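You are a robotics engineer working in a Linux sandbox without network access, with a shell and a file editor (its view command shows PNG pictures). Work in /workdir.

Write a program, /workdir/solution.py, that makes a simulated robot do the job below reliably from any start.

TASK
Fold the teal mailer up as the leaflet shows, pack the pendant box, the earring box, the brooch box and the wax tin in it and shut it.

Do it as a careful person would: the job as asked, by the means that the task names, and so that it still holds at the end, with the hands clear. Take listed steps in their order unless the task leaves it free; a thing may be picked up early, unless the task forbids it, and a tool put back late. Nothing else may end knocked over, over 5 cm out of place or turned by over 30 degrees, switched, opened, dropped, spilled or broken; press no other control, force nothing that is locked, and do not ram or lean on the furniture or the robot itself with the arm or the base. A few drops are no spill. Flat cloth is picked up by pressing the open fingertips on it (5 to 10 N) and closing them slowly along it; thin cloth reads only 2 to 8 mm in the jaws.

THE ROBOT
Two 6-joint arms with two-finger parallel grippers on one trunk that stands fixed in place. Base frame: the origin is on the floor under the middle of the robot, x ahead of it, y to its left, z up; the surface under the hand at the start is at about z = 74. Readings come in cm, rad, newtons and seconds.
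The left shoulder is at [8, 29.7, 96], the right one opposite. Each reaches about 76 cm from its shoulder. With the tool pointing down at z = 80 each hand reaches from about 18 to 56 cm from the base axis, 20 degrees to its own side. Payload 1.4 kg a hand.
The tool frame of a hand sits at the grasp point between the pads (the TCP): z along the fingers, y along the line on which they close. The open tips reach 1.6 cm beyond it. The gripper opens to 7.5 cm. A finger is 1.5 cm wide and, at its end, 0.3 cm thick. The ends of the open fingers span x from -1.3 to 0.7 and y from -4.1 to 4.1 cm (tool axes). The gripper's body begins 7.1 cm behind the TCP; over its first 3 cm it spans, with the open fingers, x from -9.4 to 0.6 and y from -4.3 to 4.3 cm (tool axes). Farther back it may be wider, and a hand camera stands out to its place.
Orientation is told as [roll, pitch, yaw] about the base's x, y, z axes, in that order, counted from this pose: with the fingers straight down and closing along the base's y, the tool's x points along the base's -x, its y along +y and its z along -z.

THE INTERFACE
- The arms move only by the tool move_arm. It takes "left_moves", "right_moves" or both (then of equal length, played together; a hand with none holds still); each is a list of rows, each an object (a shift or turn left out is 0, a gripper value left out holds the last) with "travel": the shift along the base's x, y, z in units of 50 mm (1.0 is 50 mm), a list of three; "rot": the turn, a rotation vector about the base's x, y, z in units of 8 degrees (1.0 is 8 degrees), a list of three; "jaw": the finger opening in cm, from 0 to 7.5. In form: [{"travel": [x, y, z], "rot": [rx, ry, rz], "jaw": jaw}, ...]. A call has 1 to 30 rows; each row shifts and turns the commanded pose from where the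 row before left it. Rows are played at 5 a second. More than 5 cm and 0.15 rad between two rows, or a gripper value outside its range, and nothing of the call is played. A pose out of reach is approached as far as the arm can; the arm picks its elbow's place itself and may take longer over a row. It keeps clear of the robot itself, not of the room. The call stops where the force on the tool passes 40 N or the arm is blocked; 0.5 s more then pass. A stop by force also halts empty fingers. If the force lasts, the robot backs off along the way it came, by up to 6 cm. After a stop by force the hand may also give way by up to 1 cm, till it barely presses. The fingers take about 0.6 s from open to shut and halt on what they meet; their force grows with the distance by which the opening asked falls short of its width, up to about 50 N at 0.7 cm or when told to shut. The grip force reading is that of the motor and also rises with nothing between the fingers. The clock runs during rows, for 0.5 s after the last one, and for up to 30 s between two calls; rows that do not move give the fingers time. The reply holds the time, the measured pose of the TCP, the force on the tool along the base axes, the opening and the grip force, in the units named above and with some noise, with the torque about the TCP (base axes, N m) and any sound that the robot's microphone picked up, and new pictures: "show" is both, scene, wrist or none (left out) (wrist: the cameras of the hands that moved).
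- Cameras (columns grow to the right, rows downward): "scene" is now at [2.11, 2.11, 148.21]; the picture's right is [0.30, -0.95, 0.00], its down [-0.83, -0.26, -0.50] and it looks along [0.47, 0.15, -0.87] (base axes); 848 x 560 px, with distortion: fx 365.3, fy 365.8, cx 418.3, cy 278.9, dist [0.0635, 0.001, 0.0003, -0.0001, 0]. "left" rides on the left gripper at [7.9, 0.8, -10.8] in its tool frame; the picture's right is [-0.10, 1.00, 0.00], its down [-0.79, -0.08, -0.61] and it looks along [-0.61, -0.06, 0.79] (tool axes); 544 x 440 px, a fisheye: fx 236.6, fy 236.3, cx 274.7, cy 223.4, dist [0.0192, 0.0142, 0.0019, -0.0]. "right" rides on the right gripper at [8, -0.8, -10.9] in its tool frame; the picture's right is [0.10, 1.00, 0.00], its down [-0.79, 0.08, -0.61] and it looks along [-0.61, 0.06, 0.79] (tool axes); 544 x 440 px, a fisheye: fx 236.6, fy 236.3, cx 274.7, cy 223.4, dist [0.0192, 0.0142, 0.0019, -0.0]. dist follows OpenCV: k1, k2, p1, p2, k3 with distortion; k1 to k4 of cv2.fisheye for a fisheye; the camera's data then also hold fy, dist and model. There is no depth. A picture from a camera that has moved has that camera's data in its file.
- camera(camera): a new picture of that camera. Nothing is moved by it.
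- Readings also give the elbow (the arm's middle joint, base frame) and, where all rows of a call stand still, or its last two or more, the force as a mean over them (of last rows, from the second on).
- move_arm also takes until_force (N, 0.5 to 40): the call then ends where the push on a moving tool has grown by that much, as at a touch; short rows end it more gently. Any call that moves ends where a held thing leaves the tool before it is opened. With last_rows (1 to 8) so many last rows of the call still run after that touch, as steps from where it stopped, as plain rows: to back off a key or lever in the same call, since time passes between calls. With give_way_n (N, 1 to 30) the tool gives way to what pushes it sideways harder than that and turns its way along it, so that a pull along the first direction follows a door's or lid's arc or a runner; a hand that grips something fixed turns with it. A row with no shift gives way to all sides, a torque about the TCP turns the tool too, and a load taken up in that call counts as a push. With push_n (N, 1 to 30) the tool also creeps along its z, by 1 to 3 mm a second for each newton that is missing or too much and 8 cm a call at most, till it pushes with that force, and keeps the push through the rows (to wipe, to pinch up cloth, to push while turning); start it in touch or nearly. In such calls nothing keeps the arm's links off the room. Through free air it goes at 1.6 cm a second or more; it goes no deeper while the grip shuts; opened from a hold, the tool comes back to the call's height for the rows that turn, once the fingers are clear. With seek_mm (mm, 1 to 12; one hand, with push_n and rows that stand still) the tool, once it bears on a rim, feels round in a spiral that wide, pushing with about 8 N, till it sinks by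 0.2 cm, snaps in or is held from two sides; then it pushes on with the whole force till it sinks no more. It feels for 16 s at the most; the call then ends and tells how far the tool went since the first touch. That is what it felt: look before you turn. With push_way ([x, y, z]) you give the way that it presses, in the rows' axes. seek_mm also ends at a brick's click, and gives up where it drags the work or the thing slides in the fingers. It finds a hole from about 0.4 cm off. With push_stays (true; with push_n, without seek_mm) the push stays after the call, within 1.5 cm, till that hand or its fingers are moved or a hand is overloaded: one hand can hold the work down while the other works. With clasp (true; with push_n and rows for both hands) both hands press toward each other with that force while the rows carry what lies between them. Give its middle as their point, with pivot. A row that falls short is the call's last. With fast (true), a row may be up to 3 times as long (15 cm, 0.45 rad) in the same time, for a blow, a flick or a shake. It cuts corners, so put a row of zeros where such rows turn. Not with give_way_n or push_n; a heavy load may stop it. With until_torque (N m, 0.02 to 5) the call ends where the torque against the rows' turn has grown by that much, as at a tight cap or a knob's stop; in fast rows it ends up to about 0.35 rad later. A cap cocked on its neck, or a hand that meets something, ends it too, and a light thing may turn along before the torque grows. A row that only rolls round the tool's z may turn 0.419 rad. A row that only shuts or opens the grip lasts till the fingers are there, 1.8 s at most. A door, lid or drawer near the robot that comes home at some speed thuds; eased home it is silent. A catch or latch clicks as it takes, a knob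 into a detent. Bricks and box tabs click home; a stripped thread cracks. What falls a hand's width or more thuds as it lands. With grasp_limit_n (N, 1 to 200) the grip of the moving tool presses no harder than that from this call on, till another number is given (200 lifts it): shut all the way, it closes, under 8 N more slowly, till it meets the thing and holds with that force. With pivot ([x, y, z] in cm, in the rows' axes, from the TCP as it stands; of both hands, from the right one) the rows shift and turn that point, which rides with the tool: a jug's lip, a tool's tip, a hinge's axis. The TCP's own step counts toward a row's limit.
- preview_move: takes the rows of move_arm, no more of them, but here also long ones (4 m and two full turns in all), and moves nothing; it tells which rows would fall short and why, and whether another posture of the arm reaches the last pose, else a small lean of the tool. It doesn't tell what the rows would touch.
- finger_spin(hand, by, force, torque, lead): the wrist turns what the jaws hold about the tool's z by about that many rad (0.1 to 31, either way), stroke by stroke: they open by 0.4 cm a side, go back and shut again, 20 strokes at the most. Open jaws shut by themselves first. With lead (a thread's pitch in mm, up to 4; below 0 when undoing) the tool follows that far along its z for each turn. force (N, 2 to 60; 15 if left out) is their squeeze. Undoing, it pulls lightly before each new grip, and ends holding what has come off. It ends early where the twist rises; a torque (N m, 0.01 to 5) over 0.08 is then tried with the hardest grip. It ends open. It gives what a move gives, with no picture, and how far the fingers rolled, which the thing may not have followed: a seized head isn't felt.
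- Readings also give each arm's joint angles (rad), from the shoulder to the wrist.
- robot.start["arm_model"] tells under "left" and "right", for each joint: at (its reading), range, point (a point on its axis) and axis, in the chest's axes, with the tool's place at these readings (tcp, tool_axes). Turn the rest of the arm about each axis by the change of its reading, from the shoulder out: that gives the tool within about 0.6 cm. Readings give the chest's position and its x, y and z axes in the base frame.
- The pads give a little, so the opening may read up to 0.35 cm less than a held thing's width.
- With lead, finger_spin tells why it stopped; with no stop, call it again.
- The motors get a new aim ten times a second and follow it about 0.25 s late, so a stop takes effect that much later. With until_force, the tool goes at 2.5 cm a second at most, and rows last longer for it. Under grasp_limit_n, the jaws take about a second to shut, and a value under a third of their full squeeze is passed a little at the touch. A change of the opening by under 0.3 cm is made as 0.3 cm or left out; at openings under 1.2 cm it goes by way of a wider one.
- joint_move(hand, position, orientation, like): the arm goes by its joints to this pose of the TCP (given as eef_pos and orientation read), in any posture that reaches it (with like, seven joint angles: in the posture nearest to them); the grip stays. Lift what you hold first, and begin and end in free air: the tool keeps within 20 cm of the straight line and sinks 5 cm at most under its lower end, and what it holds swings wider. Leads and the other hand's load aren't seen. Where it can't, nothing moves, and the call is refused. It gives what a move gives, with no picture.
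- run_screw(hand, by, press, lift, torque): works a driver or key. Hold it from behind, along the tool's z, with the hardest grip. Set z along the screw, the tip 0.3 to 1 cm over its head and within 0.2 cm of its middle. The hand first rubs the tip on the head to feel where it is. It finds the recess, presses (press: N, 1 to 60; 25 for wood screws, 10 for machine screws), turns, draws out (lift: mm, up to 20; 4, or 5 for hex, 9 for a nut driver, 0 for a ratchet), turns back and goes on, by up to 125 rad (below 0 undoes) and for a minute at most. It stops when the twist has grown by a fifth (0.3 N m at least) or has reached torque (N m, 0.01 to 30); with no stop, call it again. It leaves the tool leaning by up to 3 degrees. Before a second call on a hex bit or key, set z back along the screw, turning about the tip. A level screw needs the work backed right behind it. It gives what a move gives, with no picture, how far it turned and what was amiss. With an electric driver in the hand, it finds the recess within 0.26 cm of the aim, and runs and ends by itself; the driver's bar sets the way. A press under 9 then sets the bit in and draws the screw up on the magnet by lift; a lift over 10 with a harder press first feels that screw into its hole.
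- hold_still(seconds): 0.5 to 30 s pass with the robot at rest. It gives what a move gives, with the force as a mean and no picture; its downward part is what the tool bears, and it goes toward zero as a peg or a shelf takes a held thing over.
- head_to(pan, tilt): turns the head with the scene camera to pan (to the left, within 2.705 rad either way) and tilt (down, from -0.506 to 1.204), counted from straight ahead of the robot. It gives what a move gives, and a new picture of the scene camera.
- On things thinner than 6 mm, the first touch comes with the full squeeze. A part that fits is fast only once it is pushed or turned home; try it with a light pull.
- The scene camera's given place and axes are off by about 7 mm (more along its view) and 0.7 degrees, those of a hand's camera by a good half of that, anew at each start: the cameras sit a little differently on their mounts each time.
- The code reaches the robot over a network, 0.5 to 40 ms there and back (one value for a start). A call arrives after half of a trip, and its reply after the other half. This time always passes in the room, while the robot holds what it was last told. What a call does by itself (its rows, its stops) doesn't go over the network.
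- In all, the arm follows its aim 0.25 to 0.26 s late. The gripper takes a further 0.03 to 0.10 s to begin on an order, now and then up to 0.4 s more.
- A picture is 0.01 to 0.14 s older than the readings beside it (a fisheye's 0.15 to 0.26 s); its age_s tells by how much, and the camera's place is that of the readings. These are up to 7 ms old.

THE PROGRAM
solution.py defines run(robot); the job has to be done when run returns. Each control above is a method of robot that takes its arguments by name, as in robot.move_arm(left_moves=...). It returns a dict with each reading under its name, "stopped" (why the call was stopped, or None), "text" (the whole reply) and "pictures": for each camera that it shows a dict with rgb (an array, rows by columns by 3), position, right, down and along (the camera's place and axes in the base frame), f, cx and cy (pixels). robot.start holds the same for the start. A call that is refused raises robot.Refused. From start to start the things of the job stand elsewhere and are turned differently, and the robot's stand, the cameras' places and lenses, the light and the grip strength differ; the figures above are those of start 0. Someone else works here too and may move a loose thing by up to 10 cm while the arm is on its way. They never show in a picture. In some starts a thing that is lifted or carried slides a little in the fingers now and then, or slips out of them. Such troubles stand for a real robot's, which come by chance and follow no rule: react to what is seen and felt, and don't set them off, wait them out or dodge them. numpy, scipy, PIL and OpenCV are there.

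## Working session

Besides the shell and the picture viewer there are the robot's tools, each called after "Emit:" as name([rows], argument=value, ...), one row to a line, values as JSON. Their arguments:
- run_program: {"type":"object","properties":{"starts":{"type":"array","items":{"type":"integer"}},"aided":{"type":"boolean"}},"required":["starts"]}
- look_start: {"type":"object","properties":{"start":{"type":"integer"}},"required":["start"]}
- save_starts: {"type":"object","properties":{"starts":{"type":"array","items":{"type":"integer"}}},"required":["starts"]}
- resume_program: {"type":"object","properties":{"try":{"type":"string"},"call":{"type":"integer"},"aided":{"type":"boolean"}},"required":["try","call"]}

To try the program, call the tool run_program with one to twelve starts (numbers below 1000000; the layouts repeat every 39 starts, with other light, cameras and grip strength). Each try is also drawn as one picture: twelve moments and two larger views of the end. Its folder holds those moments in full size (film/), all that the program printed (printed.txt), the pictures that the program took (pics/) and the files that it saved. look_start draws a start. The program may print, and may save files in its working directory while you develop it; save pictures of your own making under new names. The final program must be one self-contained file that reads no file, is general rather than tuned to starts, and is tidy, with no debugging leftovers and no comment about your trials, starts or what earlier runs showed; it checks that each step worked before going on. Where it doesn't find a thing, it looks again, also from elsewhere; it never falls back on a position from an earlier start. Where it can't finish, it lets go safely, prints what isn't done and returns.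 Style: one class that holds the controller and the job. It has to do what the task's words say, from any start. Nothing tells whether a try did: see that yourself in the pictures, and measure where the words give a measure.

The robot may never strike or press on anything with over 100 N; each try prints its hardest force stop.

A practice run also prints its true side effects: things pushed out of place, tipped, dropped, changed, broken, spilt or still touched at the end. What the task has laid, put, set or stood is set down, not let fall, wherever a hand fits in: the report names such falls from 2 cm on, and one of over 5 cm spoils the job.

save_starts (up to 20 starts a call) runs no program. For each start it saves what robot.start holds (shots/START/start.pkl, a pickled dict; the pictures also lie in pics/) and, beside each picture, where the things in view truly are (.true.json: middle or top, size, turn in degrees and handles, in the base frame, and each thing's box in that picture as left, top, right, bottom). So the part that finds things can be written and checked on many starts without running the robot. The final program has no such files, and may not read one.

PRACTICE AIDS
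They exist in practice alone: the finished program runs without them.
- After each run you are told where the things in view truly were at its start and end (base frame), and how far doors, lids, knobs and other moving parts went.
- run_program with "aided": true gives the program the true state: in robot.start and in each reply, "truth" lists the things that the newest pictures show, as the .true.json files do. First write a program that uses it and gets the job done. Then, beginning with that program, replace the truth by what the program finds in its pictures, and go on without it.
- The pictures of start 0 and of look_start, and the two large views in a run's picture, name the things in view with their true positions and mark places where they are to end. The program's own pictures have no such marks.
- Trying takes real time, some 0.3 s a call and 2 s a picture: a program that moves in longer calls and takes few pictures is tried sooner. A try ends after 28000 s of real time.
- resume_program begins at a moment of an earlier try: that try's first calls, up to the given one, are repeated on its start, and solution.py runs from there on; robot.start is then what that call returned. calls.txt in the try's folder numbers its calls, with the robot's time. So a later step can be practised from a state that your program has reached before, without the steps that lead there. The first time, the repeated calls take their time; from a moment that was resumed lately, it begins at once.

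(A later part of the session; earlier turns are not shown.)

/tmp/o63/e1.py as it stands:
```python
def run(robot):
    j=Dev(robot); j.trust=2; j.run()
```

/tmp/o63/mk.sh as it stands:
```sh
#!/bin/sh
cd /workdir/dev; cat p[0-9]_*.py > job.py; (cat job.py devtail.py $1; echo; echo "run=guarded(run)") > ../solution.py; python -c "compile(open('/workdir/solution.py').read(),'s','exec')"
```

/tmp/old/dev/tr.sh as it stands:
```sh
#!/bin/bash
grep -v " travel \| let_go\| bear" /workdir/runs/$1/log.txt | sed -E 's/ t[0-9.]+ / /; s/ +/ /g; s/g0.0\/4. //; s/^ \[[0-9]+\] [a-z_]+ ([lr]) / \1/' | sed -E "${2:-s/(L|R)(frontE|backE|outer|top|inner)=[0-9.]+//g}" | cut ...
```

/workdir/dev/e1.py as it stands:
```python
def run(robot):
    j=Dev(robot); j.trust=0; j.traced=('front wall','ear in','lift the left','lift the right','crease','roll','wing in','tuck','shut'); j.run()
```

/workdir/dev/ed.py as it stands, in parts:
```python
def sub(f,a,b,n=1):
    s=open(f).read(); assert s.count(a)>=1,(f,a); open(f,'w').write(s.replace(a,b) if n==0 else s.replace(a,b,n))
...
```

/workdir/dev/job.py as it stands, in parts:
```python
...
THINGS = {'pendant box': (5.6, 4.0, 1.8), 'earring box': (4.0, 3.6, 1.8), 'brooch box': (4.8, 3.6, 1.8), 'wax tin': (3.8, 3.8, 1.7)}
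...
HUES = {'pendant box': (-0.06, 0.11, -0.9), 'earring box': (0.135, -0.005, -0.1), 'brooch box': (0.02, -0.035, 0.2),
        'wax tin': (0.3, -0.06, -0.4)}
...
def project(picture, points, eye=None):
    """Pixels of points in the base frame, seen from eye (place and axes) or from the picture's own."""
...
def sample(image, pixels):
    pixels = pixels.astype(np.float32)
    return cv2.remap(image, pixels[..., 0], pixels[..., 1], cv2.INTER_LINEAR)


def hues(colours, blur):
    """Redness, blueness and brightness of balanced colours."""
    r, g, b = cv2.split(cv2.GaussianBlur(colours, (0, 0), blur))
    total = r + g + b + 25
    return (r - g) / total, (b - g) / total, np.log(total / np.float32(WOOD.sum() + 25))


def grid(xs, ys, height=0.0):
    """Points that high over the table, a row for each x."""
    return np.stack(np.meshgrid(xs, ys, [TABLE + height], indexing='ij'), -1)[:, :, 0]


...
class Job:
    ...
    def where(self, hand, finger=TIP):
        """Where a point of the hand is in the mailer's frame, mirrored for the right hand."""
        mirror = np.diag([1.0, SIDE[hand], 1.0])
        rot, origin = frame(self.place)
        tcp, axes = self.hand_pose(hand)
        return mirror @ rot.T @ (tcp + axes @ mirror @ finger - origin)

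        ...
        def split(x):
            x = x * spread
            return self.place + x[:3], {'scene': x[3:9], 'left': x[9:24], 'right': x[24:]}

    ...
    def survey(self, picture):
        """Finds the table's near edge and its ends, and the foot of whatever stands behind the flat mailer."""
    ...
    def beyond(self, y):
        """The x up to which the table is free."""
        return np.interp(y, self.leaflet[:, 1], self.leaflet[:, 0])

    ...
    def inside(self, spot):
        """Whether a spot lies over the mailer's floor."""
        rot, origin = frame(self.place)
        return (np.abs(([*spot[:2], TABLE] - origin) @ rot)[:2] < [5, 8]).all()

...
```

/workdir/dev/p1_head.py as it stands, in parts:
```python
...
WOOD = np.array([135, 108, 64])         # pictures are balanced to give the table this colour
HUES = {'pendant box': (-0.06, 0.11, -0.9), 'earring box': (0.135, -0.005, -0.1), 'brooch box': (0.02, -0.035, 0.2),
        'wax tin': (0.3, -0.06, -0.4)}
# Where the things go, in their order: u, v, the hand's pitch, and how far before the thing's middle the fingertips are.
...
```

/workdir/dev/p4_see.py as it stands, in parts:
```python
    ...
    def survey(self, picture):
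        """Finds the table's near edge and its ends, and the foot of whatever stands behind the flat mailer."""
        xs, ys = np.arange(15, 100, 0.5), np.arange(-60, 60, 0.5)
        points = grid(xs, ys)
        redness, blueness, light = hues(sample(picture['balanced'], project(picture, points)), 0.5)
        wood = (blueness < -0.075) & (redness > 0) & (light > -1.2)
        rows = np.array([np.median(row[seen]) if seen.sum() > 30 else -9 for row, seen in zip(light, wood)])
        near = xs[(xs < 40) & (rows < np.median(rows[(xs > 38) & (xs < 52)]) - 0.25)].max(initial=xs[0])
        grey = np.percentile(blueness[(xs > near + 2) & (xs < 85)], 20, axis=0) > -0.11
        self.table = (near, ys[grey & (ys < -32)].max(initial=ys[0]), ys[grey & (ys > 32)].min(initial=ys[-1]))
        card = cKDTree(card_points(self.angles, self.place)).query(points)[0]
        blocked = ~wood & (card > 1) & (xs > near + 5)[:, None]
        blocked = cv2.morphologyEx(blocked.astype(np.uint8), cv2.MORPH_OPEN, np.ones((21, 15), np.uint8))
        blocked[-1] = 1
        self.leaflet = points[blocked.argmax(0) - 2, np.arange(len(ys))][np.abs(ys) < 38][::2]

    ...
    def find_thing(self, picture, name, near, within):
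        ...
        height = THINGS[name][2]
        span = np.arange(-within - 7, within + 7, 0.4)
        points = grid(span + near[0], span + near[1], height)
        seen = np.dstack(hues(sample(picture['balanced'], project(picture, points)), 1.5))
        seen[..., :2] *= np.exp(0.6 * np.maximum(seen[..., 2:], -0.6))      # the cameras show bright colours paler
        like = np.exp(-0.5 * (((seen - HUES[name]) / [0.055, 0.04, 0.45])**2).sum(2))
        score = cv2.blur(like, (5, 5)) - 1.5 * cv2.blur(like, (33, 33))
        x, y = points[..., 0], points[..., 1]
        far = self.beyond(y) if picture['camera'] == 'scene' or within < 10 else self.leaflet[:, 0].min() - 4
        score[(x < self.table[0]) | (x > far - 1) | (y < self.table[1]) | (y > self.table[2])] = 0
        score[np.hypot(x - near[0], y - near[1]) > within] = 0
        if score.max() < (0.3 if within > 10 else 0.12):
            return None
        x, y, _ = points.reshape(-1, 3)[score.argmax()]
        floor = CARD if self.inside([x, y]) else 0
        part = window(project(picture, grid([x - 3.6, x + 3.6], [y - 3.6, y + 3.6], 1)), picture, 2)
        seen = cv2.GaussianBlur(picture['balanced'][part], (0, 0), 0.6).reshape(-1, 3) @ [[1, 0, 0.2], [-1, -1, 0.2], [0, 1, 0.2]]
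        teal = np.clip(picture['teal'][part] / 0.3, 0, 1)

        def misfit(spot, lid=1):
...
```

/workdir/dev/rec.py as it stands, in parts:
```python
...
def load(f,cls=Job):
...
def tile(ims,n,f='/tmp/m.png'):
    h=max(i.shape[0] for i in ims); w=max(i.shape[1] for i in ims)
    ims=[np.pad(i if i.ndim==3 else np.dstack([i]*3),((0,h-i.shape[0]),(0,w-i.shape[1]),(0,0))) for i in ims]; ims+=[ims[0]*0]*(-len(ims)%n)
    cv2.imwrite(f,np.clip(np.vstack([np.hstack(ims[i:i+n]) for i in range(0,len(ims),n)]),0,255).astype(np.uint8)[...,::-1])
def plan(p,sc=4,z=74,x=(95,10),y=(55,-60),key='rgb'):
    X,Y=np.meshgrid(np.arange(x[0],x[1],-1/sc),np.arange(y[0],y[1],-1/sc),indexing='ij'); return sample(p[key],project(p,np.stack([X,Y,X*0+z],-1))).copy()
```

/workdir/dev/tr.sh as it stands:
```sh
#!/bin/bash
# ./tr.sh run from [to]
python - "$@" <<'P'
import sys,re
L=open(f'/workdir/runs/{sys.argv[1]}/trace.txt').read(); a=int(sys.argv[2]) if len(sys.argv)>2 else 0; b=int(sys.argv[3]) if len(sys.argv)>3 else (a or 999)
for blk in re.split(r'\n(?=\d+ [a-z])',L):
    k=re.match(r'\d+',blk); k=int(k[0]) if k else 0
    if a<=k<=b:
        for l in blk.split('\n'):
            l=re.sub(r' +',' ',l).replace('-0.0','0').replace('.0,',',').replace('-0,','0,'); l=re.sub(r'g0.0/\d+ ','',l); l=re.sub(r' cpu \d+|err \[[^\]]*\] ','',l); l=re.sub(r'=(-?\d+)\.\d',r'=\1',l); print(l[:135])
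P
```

```bash
cd /workdir/dev; ./tr.sh 102_start112 | sed 's/ o [-0-9.,]* F[-0-9,]*//' | grep -v "bear\|travel" | head -32
```

```text
33 crease the left wall #1
 449 crease l -1.3,14.3,3.6 e-0.3,-0.1,0.3 g2.5/0 F0,1,-1 Louter=30 Ltop=30 Linner=55
 451 crease l -1.2,13.6,4.5 e-0.1,0.3,-0.2 g0.2/56 F2,-4,-3 Louter=43 Ltop=9 Linner=-13 41.9 0.2 0.0
 454 crease l -1,12.7,3.7 e0.1,0.5,0 g0.2/56 F-2,4,3 Louter=45 Linner=-3
 456 crease l -0.9,12.8,3.6 e0.1,-0.3,0.4 g0.2/56 F2,1,-1 Louter=43 Ltop=26 Linner=-1
 458 crease l -0.9,13.4,2.8 e0.1,-0.3,0.4 g0.2/56 F-2,3,4 Louter=32 Ltop=61 Linner=1
 460 crease l -0.9,13.8,2.0 e0.2,-0.2,0.6 g0.2/56 F-4,3,5 Louter=21 Ltop=91 Linner=3
 462 crease l -0.9,13.9,1.7 e0.2,-0.2,0.7 g0.2/56 F-3,2,6 Louter=18 Ltop=96
 465 crease l -0.9,11,5.1 e0.2,-0.3,0.2 g0.2/56 F-3,2,-0 front=78 back=77 LfrontE=83 LbackE=82 Louter=68 Ltop=49
 468 crease l -1.3,11.6,11.0 e-0.2,0,0.3 g2.5/0 F-3,2,0 LfrontE=79 Ltop=55 Linner=5 Lwing=16
 [474] t1040 P[42.2 0. -0.8] | back=77? Louter=42 Ltop=56 Linner=5 | BAD Ltop 50/56 | fit 0.016
34 roll the left wall in #1
 484 roll_s l -0.6,11.4,5.1 e-0.1,0.1,0.3 g7.5/0 F0,0,2 Louter=49 Ltop=59 Linner=21
 486 roll_s l -0.6,7.4,8.0 e-0.1,-0.1,0.2 g7.5/1 F-2,2,1 LfrontE=88 LbackE=88 Louter=85 Ltop=55 Linner=18
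 488 roll_s l -0.6,7.9,7.3 e-0.1,-0.2,0.4 g5.5/0 F0,1,0 
 490 roll_s l -0.6,7.1,6.4 e-0.1,-0.1,0.3 g5.2/0 F-1,2,-0 
 492 roll_s r -0.7,7.5,4.3 e-0.6,0.1,-0.3 g2.2/0 F0,-3,17 
 494 roll_s l -0.9,6.9,1.1 e-0.4,-0.2,0.1 g4.0/0 F-1,1,1 front=91 RfrontE=87 Louter=87 Ltop=75 Linner=69
 496 roll_s l -0.8,8.3,1.2 e-0.3,-0.2,0.2 g1.0/11 F0,-1,0 RfrontE=89 Louter=89 Ltop=69 Linner=108
 498 seat_t l -0.7,8.3,1.4 e-0.3,-0.2,0.2 g1.4/0 F1,-1,-1 Linner=104
 500 seat_t l -0.8,8.1,4.4 e-0.3,-0.4,0 g1.2/5 F0,-3,-4 RfrontE=94 Router=6 Ltop=71 Linner=102
 502 seat_t l -0.9,8.1,4.5 e-0.4,-0.4,0.0 g1.2/9 F1,-3,1 
 504 let_go r -0.3,7.2,5.0 e-0.2,-0.2,0.4 g3.0/0 F0,-1,-0 RfrontE=86 RbackE=62 41.7 0.5 0.0
 507 seat_t l -2,9,3.5 e-1.5,0.5,-0.8 g1.1/10 F-1,0,1 back=81 RfrontE=83 40.7 0.8 0.0
 509 seat_t l -2.4,9.3,3.1 e-1.9,0.8,-1.1 g1.1/9 F0,0,1 front=82 Linner=104 40.3 1.0 0.0
 511 seat_t l -2.8,9.4,2.7 e-2.4,0.9,-1.5 g1.1/10 F0,0,2 LbackE=91 Ltop=69 Linner=105 39.9 1.1 0.0
 513 seat_t l -3.1,9.6,2.4 e-2.6,1.1,-1.7 g0.9/11 F-1,2,5 LbackE=90 Linner=109 39.6 1.1 -1.0
 515 seat_t l -3.2,9.7,2.3 e-2.7,1.2,-1.7 g0.9/11 F-1,2,9 Ltop=73 Linner=106
 517 seat_t l -3.3,9.8,2.1 e-2.8,1.3,-1.8 g0.9/11 F1,-2,15 Ltop=78 Linner=102
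 [518] seat_tab heard: click [-0.1, -0.8, 15.8] [0, -0.3, 0.6]
 519 seat_t l -3.4,9.7,2.0 e-2.9,1.2,-1.9 g0.9/11 F0,-1,16 front=86 back=86 Ltop=82 Linner=98
 520 let_go l -0.8,8.7,3.9 e-0.3,0.2,0.1 g7.5/0 F-1,1,-1 
```

```bash
cd /workdir/dev; cat vt.py rec.py; ls ../runs/*/rec00.pkl | wc -l; ls ../runs/*/rec*.pkl | wc -l; ls ../shots | wc -l; ls ../shots/0 ../shots/0/pics; cat vst.py | head -40
```

```text
import sys,os
os.environ['OMP_NUM_THREADS']=os.environ['OPENBLAS_NUM_THREADS']='1'
from vf import *
cv2.setNumThreads(1)
from multiprocessing import Pool
fs=[f[14:-4] for a in sys.argv[1:] for f in sorted(glob.glob('/workdir/runs/'+a+'.pkl'))]
def one(f):
    j,pics,d=load(f); j.place=d['true_place']; o=[]; t=time.process_time()
    for name in THINGS:
        tr=d['true_things'].get(name)
        for p in pics:
            j.things={k:0 for k in THINGS if k!=name}; j.notice(p); s=j.things.get(name)
            if s is None: o.append('   -   '); continue
            if tr is None: o.append('?'+str(s.round())); continue
            e=s-tr; o.append('%.1f/%3.0f'%(np.hypot(*e[:2]),0 if name=='wax tin' else (e[2]+90)%180-90))
        o.append('|')
    return f[:3]+f[-8:]+' '+' '.join(o)+' %.0fs'%(time.process_time()-t)
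with Pool(2) as p:
    for o in p.imap(one,fs): print(o)
import pickle,glob,cv2,numpy as np
from job import *
np.set_printoptions(precision=2,suppress=True,linewidth=200)
def load(f,cls=Job):
    d=pickle.load(open(f if f[0]=='/' else '/workdir/runs/'+f+'.pkl','rb'))
    j=cls.__new__(cls); j.__dict__.update(leaflet=np.zeros((0,3)),backdrop={},boxed=False); j.__dict__.update(d); j.angles=dict(j.angles); j.things=dict(j.things)
    for p in d['pics']: p['rgb']=cv2.imdecode(p['rgb'],1); j.colour_maps(p)
    if 'offsets' not in d or any(not isinstance(v,tuple) for v in d['backdrop'].values()):
        j.offsets=np.zeros(4); j.backdrop={}
        run=f.split('/')[0].replace('066','065')
        if 'rec' in f and 'rec00' not in f: j0,p0,_=load(run+'/rec00'); [j0.evidence(p) for p in p0]; j.backdrop=j0.backdrop
        if not len(j.leaflet): j.leaflet=np.array([[75,0,74.]])
    return j,d['pics'],d
def tile(ims,n,f='/tmp/m.png'):
    h=max(i.shape[0] for i in ims); w=max(i.shape[1] for i in ims)
    ims=[np.pad(i if i.ndim==3 else np.dstack([i]*3),((0,h-i.shape[0]),(0,w-i.shape[1]),(0,0))) for i in ims]; ims+=[ims[0]*0]*(-len(ims)%n)
    cv2.imwrite(f,np.clip(np.vstack([np.hstack(ims[i:i+n]) for i in range(0,len(ims),n)]),0,255).astype(np.uint8)[...,::-1])
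def plan(p,sc=4,z=74,x=(95,10),y=(55,-60),key='rgb'):
    X,Y=np.meshgrid(np.arange(x[0],x[1],-1/sc),np.arange(y[0],y[1],-1/sc),indexing='ij'); return sample(p[key],project(p,np.stack([X,Y,X*0+z],-1))).copy()
26
1029
39
../shots/0:
pics
start.pkl

../shots/0/pics:
000_left.json
000_left.png
000_left.true.json
000_right.json
000_right.png
000_right.true.json
000_scene.json
000_scene.png
000_scene.true.json
import sys,os
os.environ['OMP_NUM_THREADS']=os.environ['OPENBLAS_NUM_THREADS']='1'
from vf import *
cv2.setNumThreads(1)
from multiprocessing import Pool
exec(sys.argv[1])
fs=[f[14:-4] for a in sys.argv[2:] for f in sorted(glob.glob('/workdir/runs/'+a+'.pkl'))]
def one(f):
    j,pics,d=load(f); ok=j.fit_card(pics); tr=d['true_angles']
    e={k:j.angles[k]-tr[k] for k in tr}
    for h in SIDE:
        ks=[f'{h} {n}' for n in('outer','top','inner')]
        if all(k in e for k in ks): e[h+' sum']=sum(e[k] for k in ks)
    return f,j.misfit,wrap(j.place-d['true_place']),e,j.offsets
with Pool(2) as p: R=p.map(one,fs)
print(sys.argv[1],'misfit %.4f max %.3f'%(np.mean([r[1] for r in R]),max(r[1] for r in R)),'place',np.mean([r[2] for r in R],0),np.abs([r[2] for r in R]).max(0),'shifts',np.abs([r[4] for r in R]).max(0))
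print('  '+'; '.join(f'{short(k)} {np.mean(v):.0f}±{np.std(v):.0f}[{np.abs(v).max():.0f}]' for k in CREASES+['left sum','right sum'] for v in [[r[3][k] for r in R if k in r[3]]] if v))
```

```bash
cd /workdir/dev; cat > /tmp/hu.py <<'E'
from rec import *
import json
S=[]
def add(tag,j,p,true):
    for name,tr in true.items():
        h=THINGS[name][2]; pts=grid(np.arange(20,90,.4),np.arange(-55,55,.4),h); px=project(p,pts)
        seen=np.dstack(hues(sample(p['balanced'],px),1.5)); S.append((tag,name,seen.astype(np.float16),np.hypot(pts[...,0]-tr[0],pts[...,1]-tr[1]).astype(np.float16),(pts[...,0]>j.table[0])&(pts[...,0]<j.beyond(pts[...,1])-1)&(pts[...,1]>j.table[1])&(pts[...,1]<j.table[2])))
seen=set()
for f in sorted(glob.glob('/workdir/runs/*/rec00.pkl'))[::-1]:
    st=f.split('/')[-2].split('_')[1]
    if st in seen: continue
    seen.add(st)
    try:
        j,pics,d=load(f[14:-4])
        if getattr(j,'table',None) is None: j.survey(pics[0])
        add(st,j,pics[0],d['true_things'])
    except Exception as e: print(f,e)
pickle.dump(S,open('/tmp/S.pkl','wb'))
for name in THINGS:
    print(name)
    for tag,n,seen,d,ok in S:
        if n==name:
            s=seen.astype(np.float32); s[...,:2]*=np.exp(.6*np.maximum(s[...,2:],-.6)); m=np.median(s[d<1.2],0)
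            like=np.exp(-.5*(((s-HUES[name])/[.055,.04,.45])**2).sum(2)).astype(np.float32); sc=cv2.blur(like,(5,5))-1.5*cv2.blur(like,(33,33))
            print(f' {tag[5:]}:{m[0]:.2f},{m[1]:.2f},{m[2]:.1f}={sc[d<2].max():.2f}/{sc[(d>4)&ok].max():.2f}',end='')
    print()
E
PYTHONPATH=.:$PYTHONPATH python /tmp/hu.py
```

```text
pendant box
 94:-0.05,0.09,-0.8=0.74/0.00 84:-0.03,0.06,-0.7=0.32/0.00 82:-0.05,0.09,-0.8=0.81/0.00 115:-0.03,0.05,-0.7=0.36/0.00 112:-0.06,0.08,-0.9=0.75/0.00 107:-0.05,0.07,-0.7=0.56/0.01 91:-0.05,0.06,-0.8=0.41/0.00 78:-0.05,0.09,-0.7=0.81/0.00 74:-0.06,0.09,-0.7=0.79/0.00 100:-0.05,0.09,-0.8=0.81/0.00 95:-0.04,0.07,-0.8=0.69/0.00 88:-0.06,0.09,-0.7=0.79/0.07 73:-0.06,0.10,-0.9=0.83/0.00 47:-0.04,0.06,-0.7=0.42/0.00 56:-0.03,0.10,-0.8=0.67/0.00 49:-0.04,0.07,-0.7=0.64/0.00 43:-0.06,0.08,-0.8=0.71/0.00 4:-0.04,0.06,-0.8=0.61/0.00 34:-0.06,0.08,-0.8=0.72/0.02 17:-0.04,0.08,-0.9=0.67/0.00 10:-0.04,0.08,-0.7=0.72/0.00 1:-0.05,0.09,-0.8=0.82/0.06 33:-0.05,0.08,-0.7=0.77/0.00 12:-0.05,0.11,-0.7=0.80/0.00
earring box
 94:0.13,-0.02,0.0=0.80/0.06 84:0.13,-0.03,0.0=0.70/0.06 82:0.13,-0.02,0.0=0.82/0.05 115:0.12,-0.04,0.0=0.60/0.10 112:0.12,-0.02,-0.1=0.81/0.07 107:0.12,-0.03,-0.0=0.77/0.11 91:0.12,-0.03,-0.1=0.66/0.12 78:0.14,-0.01,0.1=0.76/0.09 74:0.14,-0.01,0.1=0.79/0.07 100:0.13,-0.00,0.0=0.84/0.11 95:0.12,-0.04,-0.1=0.76/0.08 88:0.14,-0.00,0.1=0.78/0.11 73:0.13,-0.01,-0.1=0.86/0.06 47:0.13,-0.03,0.0=0.71/0.07 56:0.13,-0.01,-0.1=0.75/0.24 49:0.13,-0.02,0.1=0.72/0.08 43:0.13,-0.02,0.0=0.79/0.05 4:0.13,-0.03,0.0=0.70/0.05 34:0.12,-0.02,-0.1=0.81/0.07 17:0.12,-0.03,-0.0=0.76/0.04 10:0.13,-0.01,0.1=0.79/0.05 1:0.14,-0.01,0.1=0.78/0.07 33:0.13,-0.01,0.1=0.80/0.12 12:0.14,0.01,0.1=0.80/0.07
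brooch box
 94:0.03,-0.05,0.1=0.76/0.47 84:0.03,-0.06,0.3=0.61/0.22 82:0.02,-0.04,0.3=0.77/0.46 115:0.03,-0.07,0.2=0.52/0.25 112:0.02,-0.05,0.2=0.66/0.26 107:0.02,-0.06,0.2=0.65/0.25 91:0.03,-0.06,0.1=0.56/0.24 78:0.02,-0.04,0.4=0.73/0.53 74:0.03,-0.04,0.3=0.75/0.49 100:0.02,-0.03,0.2=0.82/0.25 95:0.03,-0.05,0.2=0.75/0.39 88:0.02,-0.04,0.4=0.73/0.16 73:0.02,-0.04,0.2=0.72/0.28 47:0.03,-0.06,0.2=0.70/0.23 56:0.02,-0.01,0.2=0.64/0.46 49:0.03,-0.06,0.3=0.65/0.16 43:0.03,-0.05,0.3=0.70/0.41 4:0.03,-0.06,0.3=0.60/0.38 34:0.02,-0.05,0.2=0.63/0.28 17:0.03,-0.05,0.2=0.74/0.38 10:0.02,-0.04,0.4=0.75/0.15 1:0.02,-0.04,0.2=0.79/0.47 33:0.02,-0.04,0.3=0.75/0.19 12:0.02,-0.02,0.4=0.68/0.48
wax tin
 94:0.21,-0.08,-0.3=0.61/0.00 84:0.26,-0.07,-0.3=0.70/0.00 82:0.24,-0.07,-0.4=0.57/0.01 115:0.17,-0.08,-0.3=0.25/0.00 112:0.24,-0.06,-0.3=0.59/0.00 107:0.21,-0.06,-0.3=0.52/0.00 91:0.22,-0.06,-0.4=0.37/0.00 78:0.25,-0.06,-0.3=0.56/0.00 74:0.27,-0.06,-0.2=0.73/0.00 100:0.24,-0.06,-0.2=0.52/0.00 95:0.25,-0.07,-0.3=0.80/0.00 88:0.28,-0.05,-0.2=0.72/0.00 73:0.26,-0.07,-0.4=0.71/0.01 47:0.24,-0.07,-0.2=0.50/0.00 56:0.23,-0.06,-0.2=0.66/0.01 49:0.25,-0.06,-0.2=0.57/0.00 43:0.25,-0.06,-0.4=0.63/0.01 4:0.25,-0.07,-0.4=0.56/0.00 34:0.26,-0.06,-0.3=0.63/0.00 17:0.26,-0.08,-0.4=0.81/0.00 10:0.27,-0.07,-0.3=0.71/0.00 1:0.27,-0.06,-0.2=0.75/0.00 33:0.26,-0.06,-0.2=0.68/0.00 12:0.28,-0.07,-0.3=0.84/0.01
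```

```bash
cd /workdir/dev; cat > /tmp/hu2.py <<'E'
import os; os.environ['OMP_NUM_THREADS']='1'
from rec import *
from multiprocessing import Pool
def one(f):
    try: j,pics,d=load(f[14:-4])
    except Exception as e: return []
    if d.get('packed') or d['true_place'] is None or getattr(j,'table',None) is None: return []
    j.place=d['true_place']; o=[]
    for name,tr in d['true_things'].items():
        p=pics[0]; h=THINGS[name][2]; pts=grid(np.arange(20,90,.4),np.arange(-55,55,.4),h); px=project(p,pts)
        s=np.dstack(hues(sample(p['balanced'],px),1.5)); s[...,:2]*=np.exp(.6*np.maximum(s[...,2:],-.6)); dd=np.hypot(pts[...,0]-tr[0],pts[...,1]-tr[1])
        ok=(pts[...,0]>j.table[0])&(pts[...,0]<j.beyond(pts[...,1])-1)&(pts[...,1]>j.table[1])&(pts[...,1]<j.table[2]); r=[]
        for H,sp in SETS:
            like=np.exp(-.5*(((s-H[name])/sp)**2).sum(2)).astype(np.float32); sc=cv2.blur(like,(5,5))-1.5*cv2.blur(like,(33,33)); fs=np.where((dd>4)&ok,sc,0)
            r.append((sc[dd<2].max(),fs.max(),*pts.reshape(-1,3)[fs.argmax()][:2]))
        o.append((f[14:-4],name,bool(j.inside(tr)),np.median(s[dd<1.2],0),r))
    return o
NEW={'pendant box':(-0.045,0.085,-0.8),'earring box':(0.128,-0.015,-0.05),'brooch box':(0.022,-0.045,0.22),'wax tin':(0.245,-0.065,-0.33)}
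SETS=[(HUES,[.055,.04,.45]),(NEW,[.055,.04,.45])]
fs=sorted(glob.glob('/workdir/runs/0[789]*/rec*.pkl'))[::2]
with Pool(2) as p: R=[x for o in p.map(one,fs) for x in o]
pickle.dump(R,open('/tmp/R.pkl','wb'))
for name in THINGS:
    for ins in (False,True):
        X=[r for r in R if r[1]==name and r[2]==ins]
        if not X: continue
        print(name,ins,len(X),'hue',np.percentile([r[3] for r in X],[3,50,97],axis=0).T.round(2).tolist())
        for k in range(len(SETS)):
            a=np.array([r[4][k] for r in X]); w=np.argsort(a[:,0]-a[:,1])[:3]
            print('   set',k,'true min',np.sort(a[:,0])[:4].round(2),'false max',a[:,1].max().round(2),'worst',[(X[i][0][4:],a[i].round(2).tolist()) for i in w[:2]])
E
time PYTHONPATH=.:$PYTHONPATH python /tmp/hu2.py
```

```text
pendant box False 243 hue [[-0.06, -0.05, -0.03], [0.05, 0.09, 0.12], [-0.87, -0.75, -0.67]]
   set 0 true min [0.   0.32 0.35 0.35] false max 0.09 worst [('start49/rec25', [0.0, 0.0, 47.6, 50.2]), ('start84/rec00', [0.32, 0.0, 46.4, 51.8])]
   set 1 true min [0.   0.5  0.55 0.56] false max 0.15 worst [('start49/rec25', [0.0, 0.01, 47.6, 50.2]), ('start56/rec26', [0.5, 0.03, 46.4, 33.8])]
pendant box True 20 hue [[-0.09, -0.07, -0.05], [0.06, 0.09, 0.13], [-1.17, -0.97, -0.89]]
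   set 0 true min [0.48 0.59 0.6  0.61] false max 0.07 worst [('start107/rec30', [0.48, 0.01, 47.2, -51.0]), ('start100/rec29', [0.59, 0.0, 46.4, 51.8])]
   set 1 true min [0.27 0.34 0.37 0.39] false max 0.12 worst [('start100/rec29', [0.27, 0.01, 46.4, 51.8]), ('start100/rec31', [0.37, 0.04, 45.6, -1.4])]
earring box False 250 hue [[0.12, 0.13, 0.15], [-0.03, -0.02, -0.0], [-0.2, -0.02, 0.14]]
   set 0 true min [0.01 0.6  0.6  0.6 ] false max 0.24 worst [('start56/rec28', [0.01, 0.12, 39.2, 34.6]), ('start56/rec14', [0.67, 0.21, 48.4, -29.8])]
   set 1 true min [0.01 0.6  0.61 0.61] false max 0.32 worst [('start56/rec28', [0.01, 0.14, 38.8, 34.6]), ('start56/rec02', [0.64, 0.32, 46.8, -27.8])]
earring box True 13 hue [[0.11, 0.12, 0.12], [-0.02, -0.01, 0.01], [-0.16, -0.11, -0.06]]
   set 0 true min [0.78 0.78 0.81 0.81] false max 0.1 worst [('start47/rec27', [0.78, 0.07, 37.2, 30.2]), ('start100/rec31', [0.78, 0.05, 37.6, 31.8])]
   set 1 true min [0.72 0.74 0.77 0.8 ] false max 0.12 worst [('start88/rec39', [0.74, 0.09, 36.8, 36.6]), ('start100/rec31', [0.72, 0.06, 39.6, 30.2])]
brooch box False 254 hue [[0.02, 0.03, 0.03], [-0.06, -0.05, -0.01], [-0.14, 0.22, 0.32]]
   set 0 true min [-0.    0.48  0.5   0.51] false max 0.64 worst [('start56/rec28', [-0.0, 0.46, 54.0, 19.4]), ('start56/rec26', [0.58, 0.49, 54.0, 19.8])]
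   set 1 true min [-0.    0.49  0.5   0.5 ] false max 0.66 worst [('start56/rec28', [-0.0, 0.43, 54.0, 19.8]), ('start56/rec26', [0.5, 0.45, 53.6, 19.8])]
brooch box True 9 hue [[0.0, 0.01, 0.02], [-0.05, -0.03, -0.02], [0.13, 0.18, 0.22]]
   set 0 true min [0.72 0.76 0.77 0.78] false max 0.57 worst [('start78/rec26', [0.82, 0.57, 58.0, -17.0]), ('start74/rec27', [0.83, 0.47, 56.4, -24.6])]
   set 1 true min [0.61 0.65 0.76 0.79] false max 0.59 worst [('start78/rec26', [0.79, 0.59, 58.0, -17.4]), ('start74/rec27', [0.8, 0.5, 56.4, -24.6])]
wax tin False 261 hue [[0.19, 0.26, 0.29], [-0.08, -0.07, -0.05], [-0.43, -0.3, -0.21]]
   set 0 true min [-0.    0.25  0.25  0.25] false max 0.01 worst [('start49/rec25', [-0.0, 0.0, 46.8, -30.2]), ('start115/rec02', [0.25, 0.0, 56.4, -26.2])]
   set 1 true min [-0.    0.62  0.65  0.65] false max 0.11 worst [('start49/rec25', [-0.0, 0.05, 46.8, -29.8]), ('start73/rec33', [0.62, 0.09, 46.4, -39.8])]
wax tin True 2 hue [[0.24, 0.25, 0.25], [-0.04, -0.04, -0.04], [-0.59, -0.58, -0.58]]
   set 0 true min [0.47 0.59] false max 0.0 worst [('start78/rec26', [0.47, 0.0, 39.2, 54.6]), ('start43/rec28', [0.59, 0.0, 38.4, 54.6])]
   set 1 true min [0.62 0.63] false max 0.0 worst [('start43/rec28', [0.62, 0.0, 38.4, 54.6]), ('start78/rec26', [0.63, 0.0, 39.2, 54.6])]
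real	0m12.070s
user	0m19.914s
sys	0m0.720s
```

```bash
cd /workdir/dev; cat > /tmp/v.py <<'E'
from rec import *
R=pickle.load(open('/tmp/R.pkl','rb'))
X=sorted([r for r in R if r[1]=='brooch box'],key=lambda r:-r[4][1][1]); seen=set(); ims=[]
for r in X:
    k=r[0].split('/')[0]
    if k in seen: continue
    seen.add(k); j,pics,d=load(r[0]); im=plan(pics[0],4,75.8,(85,25),(50,-50)); x,y=r[4][1][2:]
    cv2.circle(im,(int((50-y)*4),int((85-x)*4)),14,(255,0,0),1)
    cv2.polylines(im,[np.c_[(50-j.leaflet[:,1])*4,(85-j.leaflet[:,0])*4].astype(np.int32)],False,(0,0,255),1)
    cv2.putText(im,f'{r[0][4:]} {r[4][1][0]:.2f} {r[4][1][1]:.2f}',(5,230),0,.5,(255,255,255)); ims.append(im)
    if len(ims)==6: break
tile(ims,3)
E
PYTHONPATH=.:$PYTHONPATH python /tmp/v.py
```

```text
(no output)
```

View /tmp/m.png

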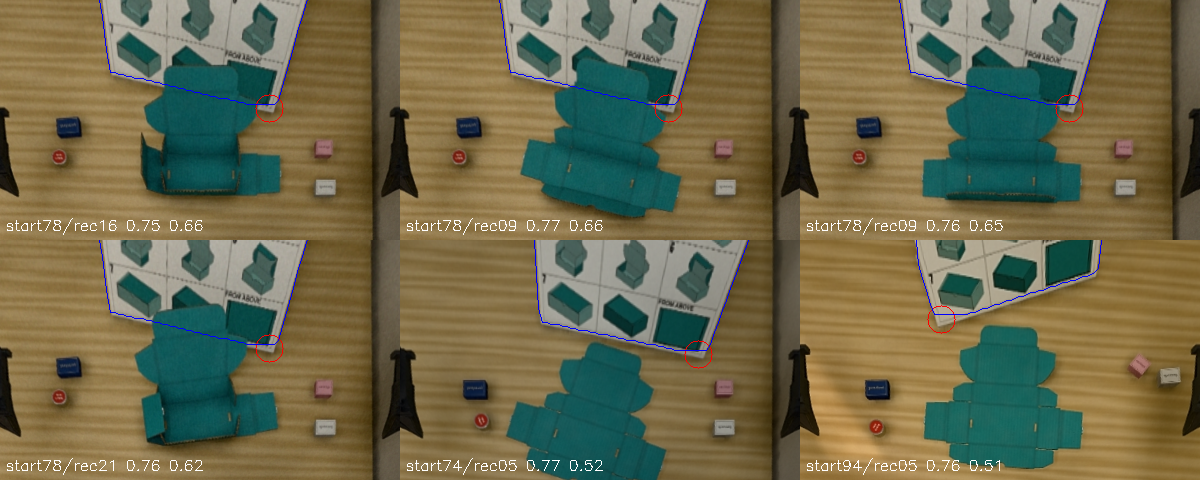

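```bash
cd /workdir/dev; python - <<'E'
from ed import *
sub('p4_see.py',"""        blocked = cv2.morphologyEx(blocked.astype(np.uint8), cv2.MORPH_OPEN, np.ones((21, 15), np.uint8))
""","""        bulk = cv2.morphologyEx(blocked.astype(np.uint8), cv2.MORPH_OPEN, np.ones((21, 15)))
        blocked = cv2.morphologyEx(blocked * cv2.dilate(bulk, np.ones((11, 11))), cv2.MORPH_OPEN, np.ones((3, 3)))
""")
sub('p4_see.py',"""        far = self.beyond(y) if picture['camera'] == 'scene' or within < 10 else self.leaflet[:, 0].min() - 4
""","""        far = np.minimum(self.beyond(y - 1), self.beyond(y + 1))
        if picture['camera'] != 'scene' and within > 10:
            far = self.leaflet[:, 0].min() - 4
""")
sub('p4_see.py',"if score.max() < (0.3 if within > 10 else 0.12):","if score.max() < (0.25 if within > 10 else 0.12):")
sub('p1_head.py',"""HUES = {'pendant box': (-0.06, 0.11, -0.9), 'earring box': (0.135, -0.005, -0.1), 'brooch box': (0.02, -0.035, 0.2),
        'wax tin': (0.3, -0.06, -0.4)}""","""HUES = {'pendant box': (-0.055, 0.09, -0.87), 'earring box': (0.135, -0.01, -0.08), 'brooch box': (0.02, -0.04, 0.2),
        'wax tin': (0.255, -0.06, -0.37)}""")
E
./mk.sh e1.py; cat > /tmp/hu3.py <<'E'
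import os; os.environ['OMP_NUM_THREADS']='1'
from rec import *
from multiprocessing import Pool
def lf(run):
    j,pics,d=load(run+'/rec00'); old=j.leaflet.copy() if len(j.leaflet)>1 else None; j.survey(pics[0]); return j.leaflet,j.table,old,j,pics
def one(run):
    try: L,T,old,j0,p0=lf(run)
    except Exception as e: return run,None,None
    o=[]
    for f in sorted(glob.glob(f'/workdir/runs/{run}/rec*.pkl'))[::3]:
        j,pics,d=load(f[14:-4]); j.leaflet,j.table=L,T
        if d.get('packed') or d['true_place'] is None: continue
        p=pics[0]; name='brooch box'; tr=d['true_things'].get(name)
        if tr is None: continue
        pts=grid(np.arange(20,90,.4),np.arange(-55,55,.4),1.8); s=np.dstack(hues(sample(p['balanced'],project(p,pts)),1.5)); s[...,:2]*=np.exp(.6*np.maximum(s[...,2:],-.6)); x,y=pts[...,0],pts[...,1]; dd=np.hypot(x-tr[0],y-tr[1])
        ok=(x>T[0])&(x<np.minimum(j.beyond(y-1),j.beyond(y+1))-1)&(y>T[1])&(y<T[2]); like=np.exp(-.5*(((s-HUES[name])/[.055,.04,.45])**2).sum(2)).astype(np.float32); sc=(cv2.blur(like,(5,5))-1.5*cv2.blur(like,(33,33)))*ok; fs=sc*(dd>4)
        o.append((sc[dd<2].max(),fs.max(),*pts.reshape(-1,3)[fs.argmax()][:2]))
    im=plan(p0[0],3,74,(90,25),(50,-50))
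    for l,c in((old,(255,0,0)),(L,(0,0,255))):
        if l is not None: cv2.polylines(im,[np.c_[(50-l[:,1])*3,(90-l[:,0])*3].astype(np.int32)],False,c,1)
    return run,np.array(o),im
runs={f.split('/')[-2].split('_')[1]:f.split('/')[-2] for f in sorted(glob.glob('/workdir/runs/*/rec00.pkl'))}
with Pool(2) as p: R=p.map(one,list(runs.values()))
print('; '.join(f'{r[9:]} {o[:,0].min():.2f}/{o[:,1].max():.2f}@{o[o[:,1].argmax(),2]:.0f},{o[o[:,1].argmax(),3]:.0f}' for r,o,im in R if o is not None and len(o)))
tile([im for r,o,im in R if im is not None][:20],4)
E
PYTHONPATH=.:$PYTHONPATH python /tmp/hu3.py
```

```text
1 0.75/0.21@50,-12; 12 0.64/0.34@72,-19; 33 0.74/0.20@71,-14; 10 0.73/0.22@56,-11; 34 0.64/0.30@78,-35; 17 0.75/0.58@54,13; 4 0.63/0.27@84,-35; 43 0.72/0.28@84,-34; 49 0.67/0.29@56,-11; 56 0.53/0.29@38,-32; 47 0.73/0.27@25,-55; 73 0.59/0.33@78,-35; 88 0.72/0.24@56,11; 95 0.76/0.18@46,-4; 100 0.75/0.42@62,-11; 74 0.74/0.18@42,-9; 78 0.73/0.18@58,-9; 91 0.60/0.26@63,9; 107 0.68/0.35@70,-9; 112 0.53/0.32@78,-35; 115 0.57/0.29@76,-24; 82 0.76/0.46@62,-55; 84 0.62/0.16@50,30; 94 0.77/0.27@22,-55
```

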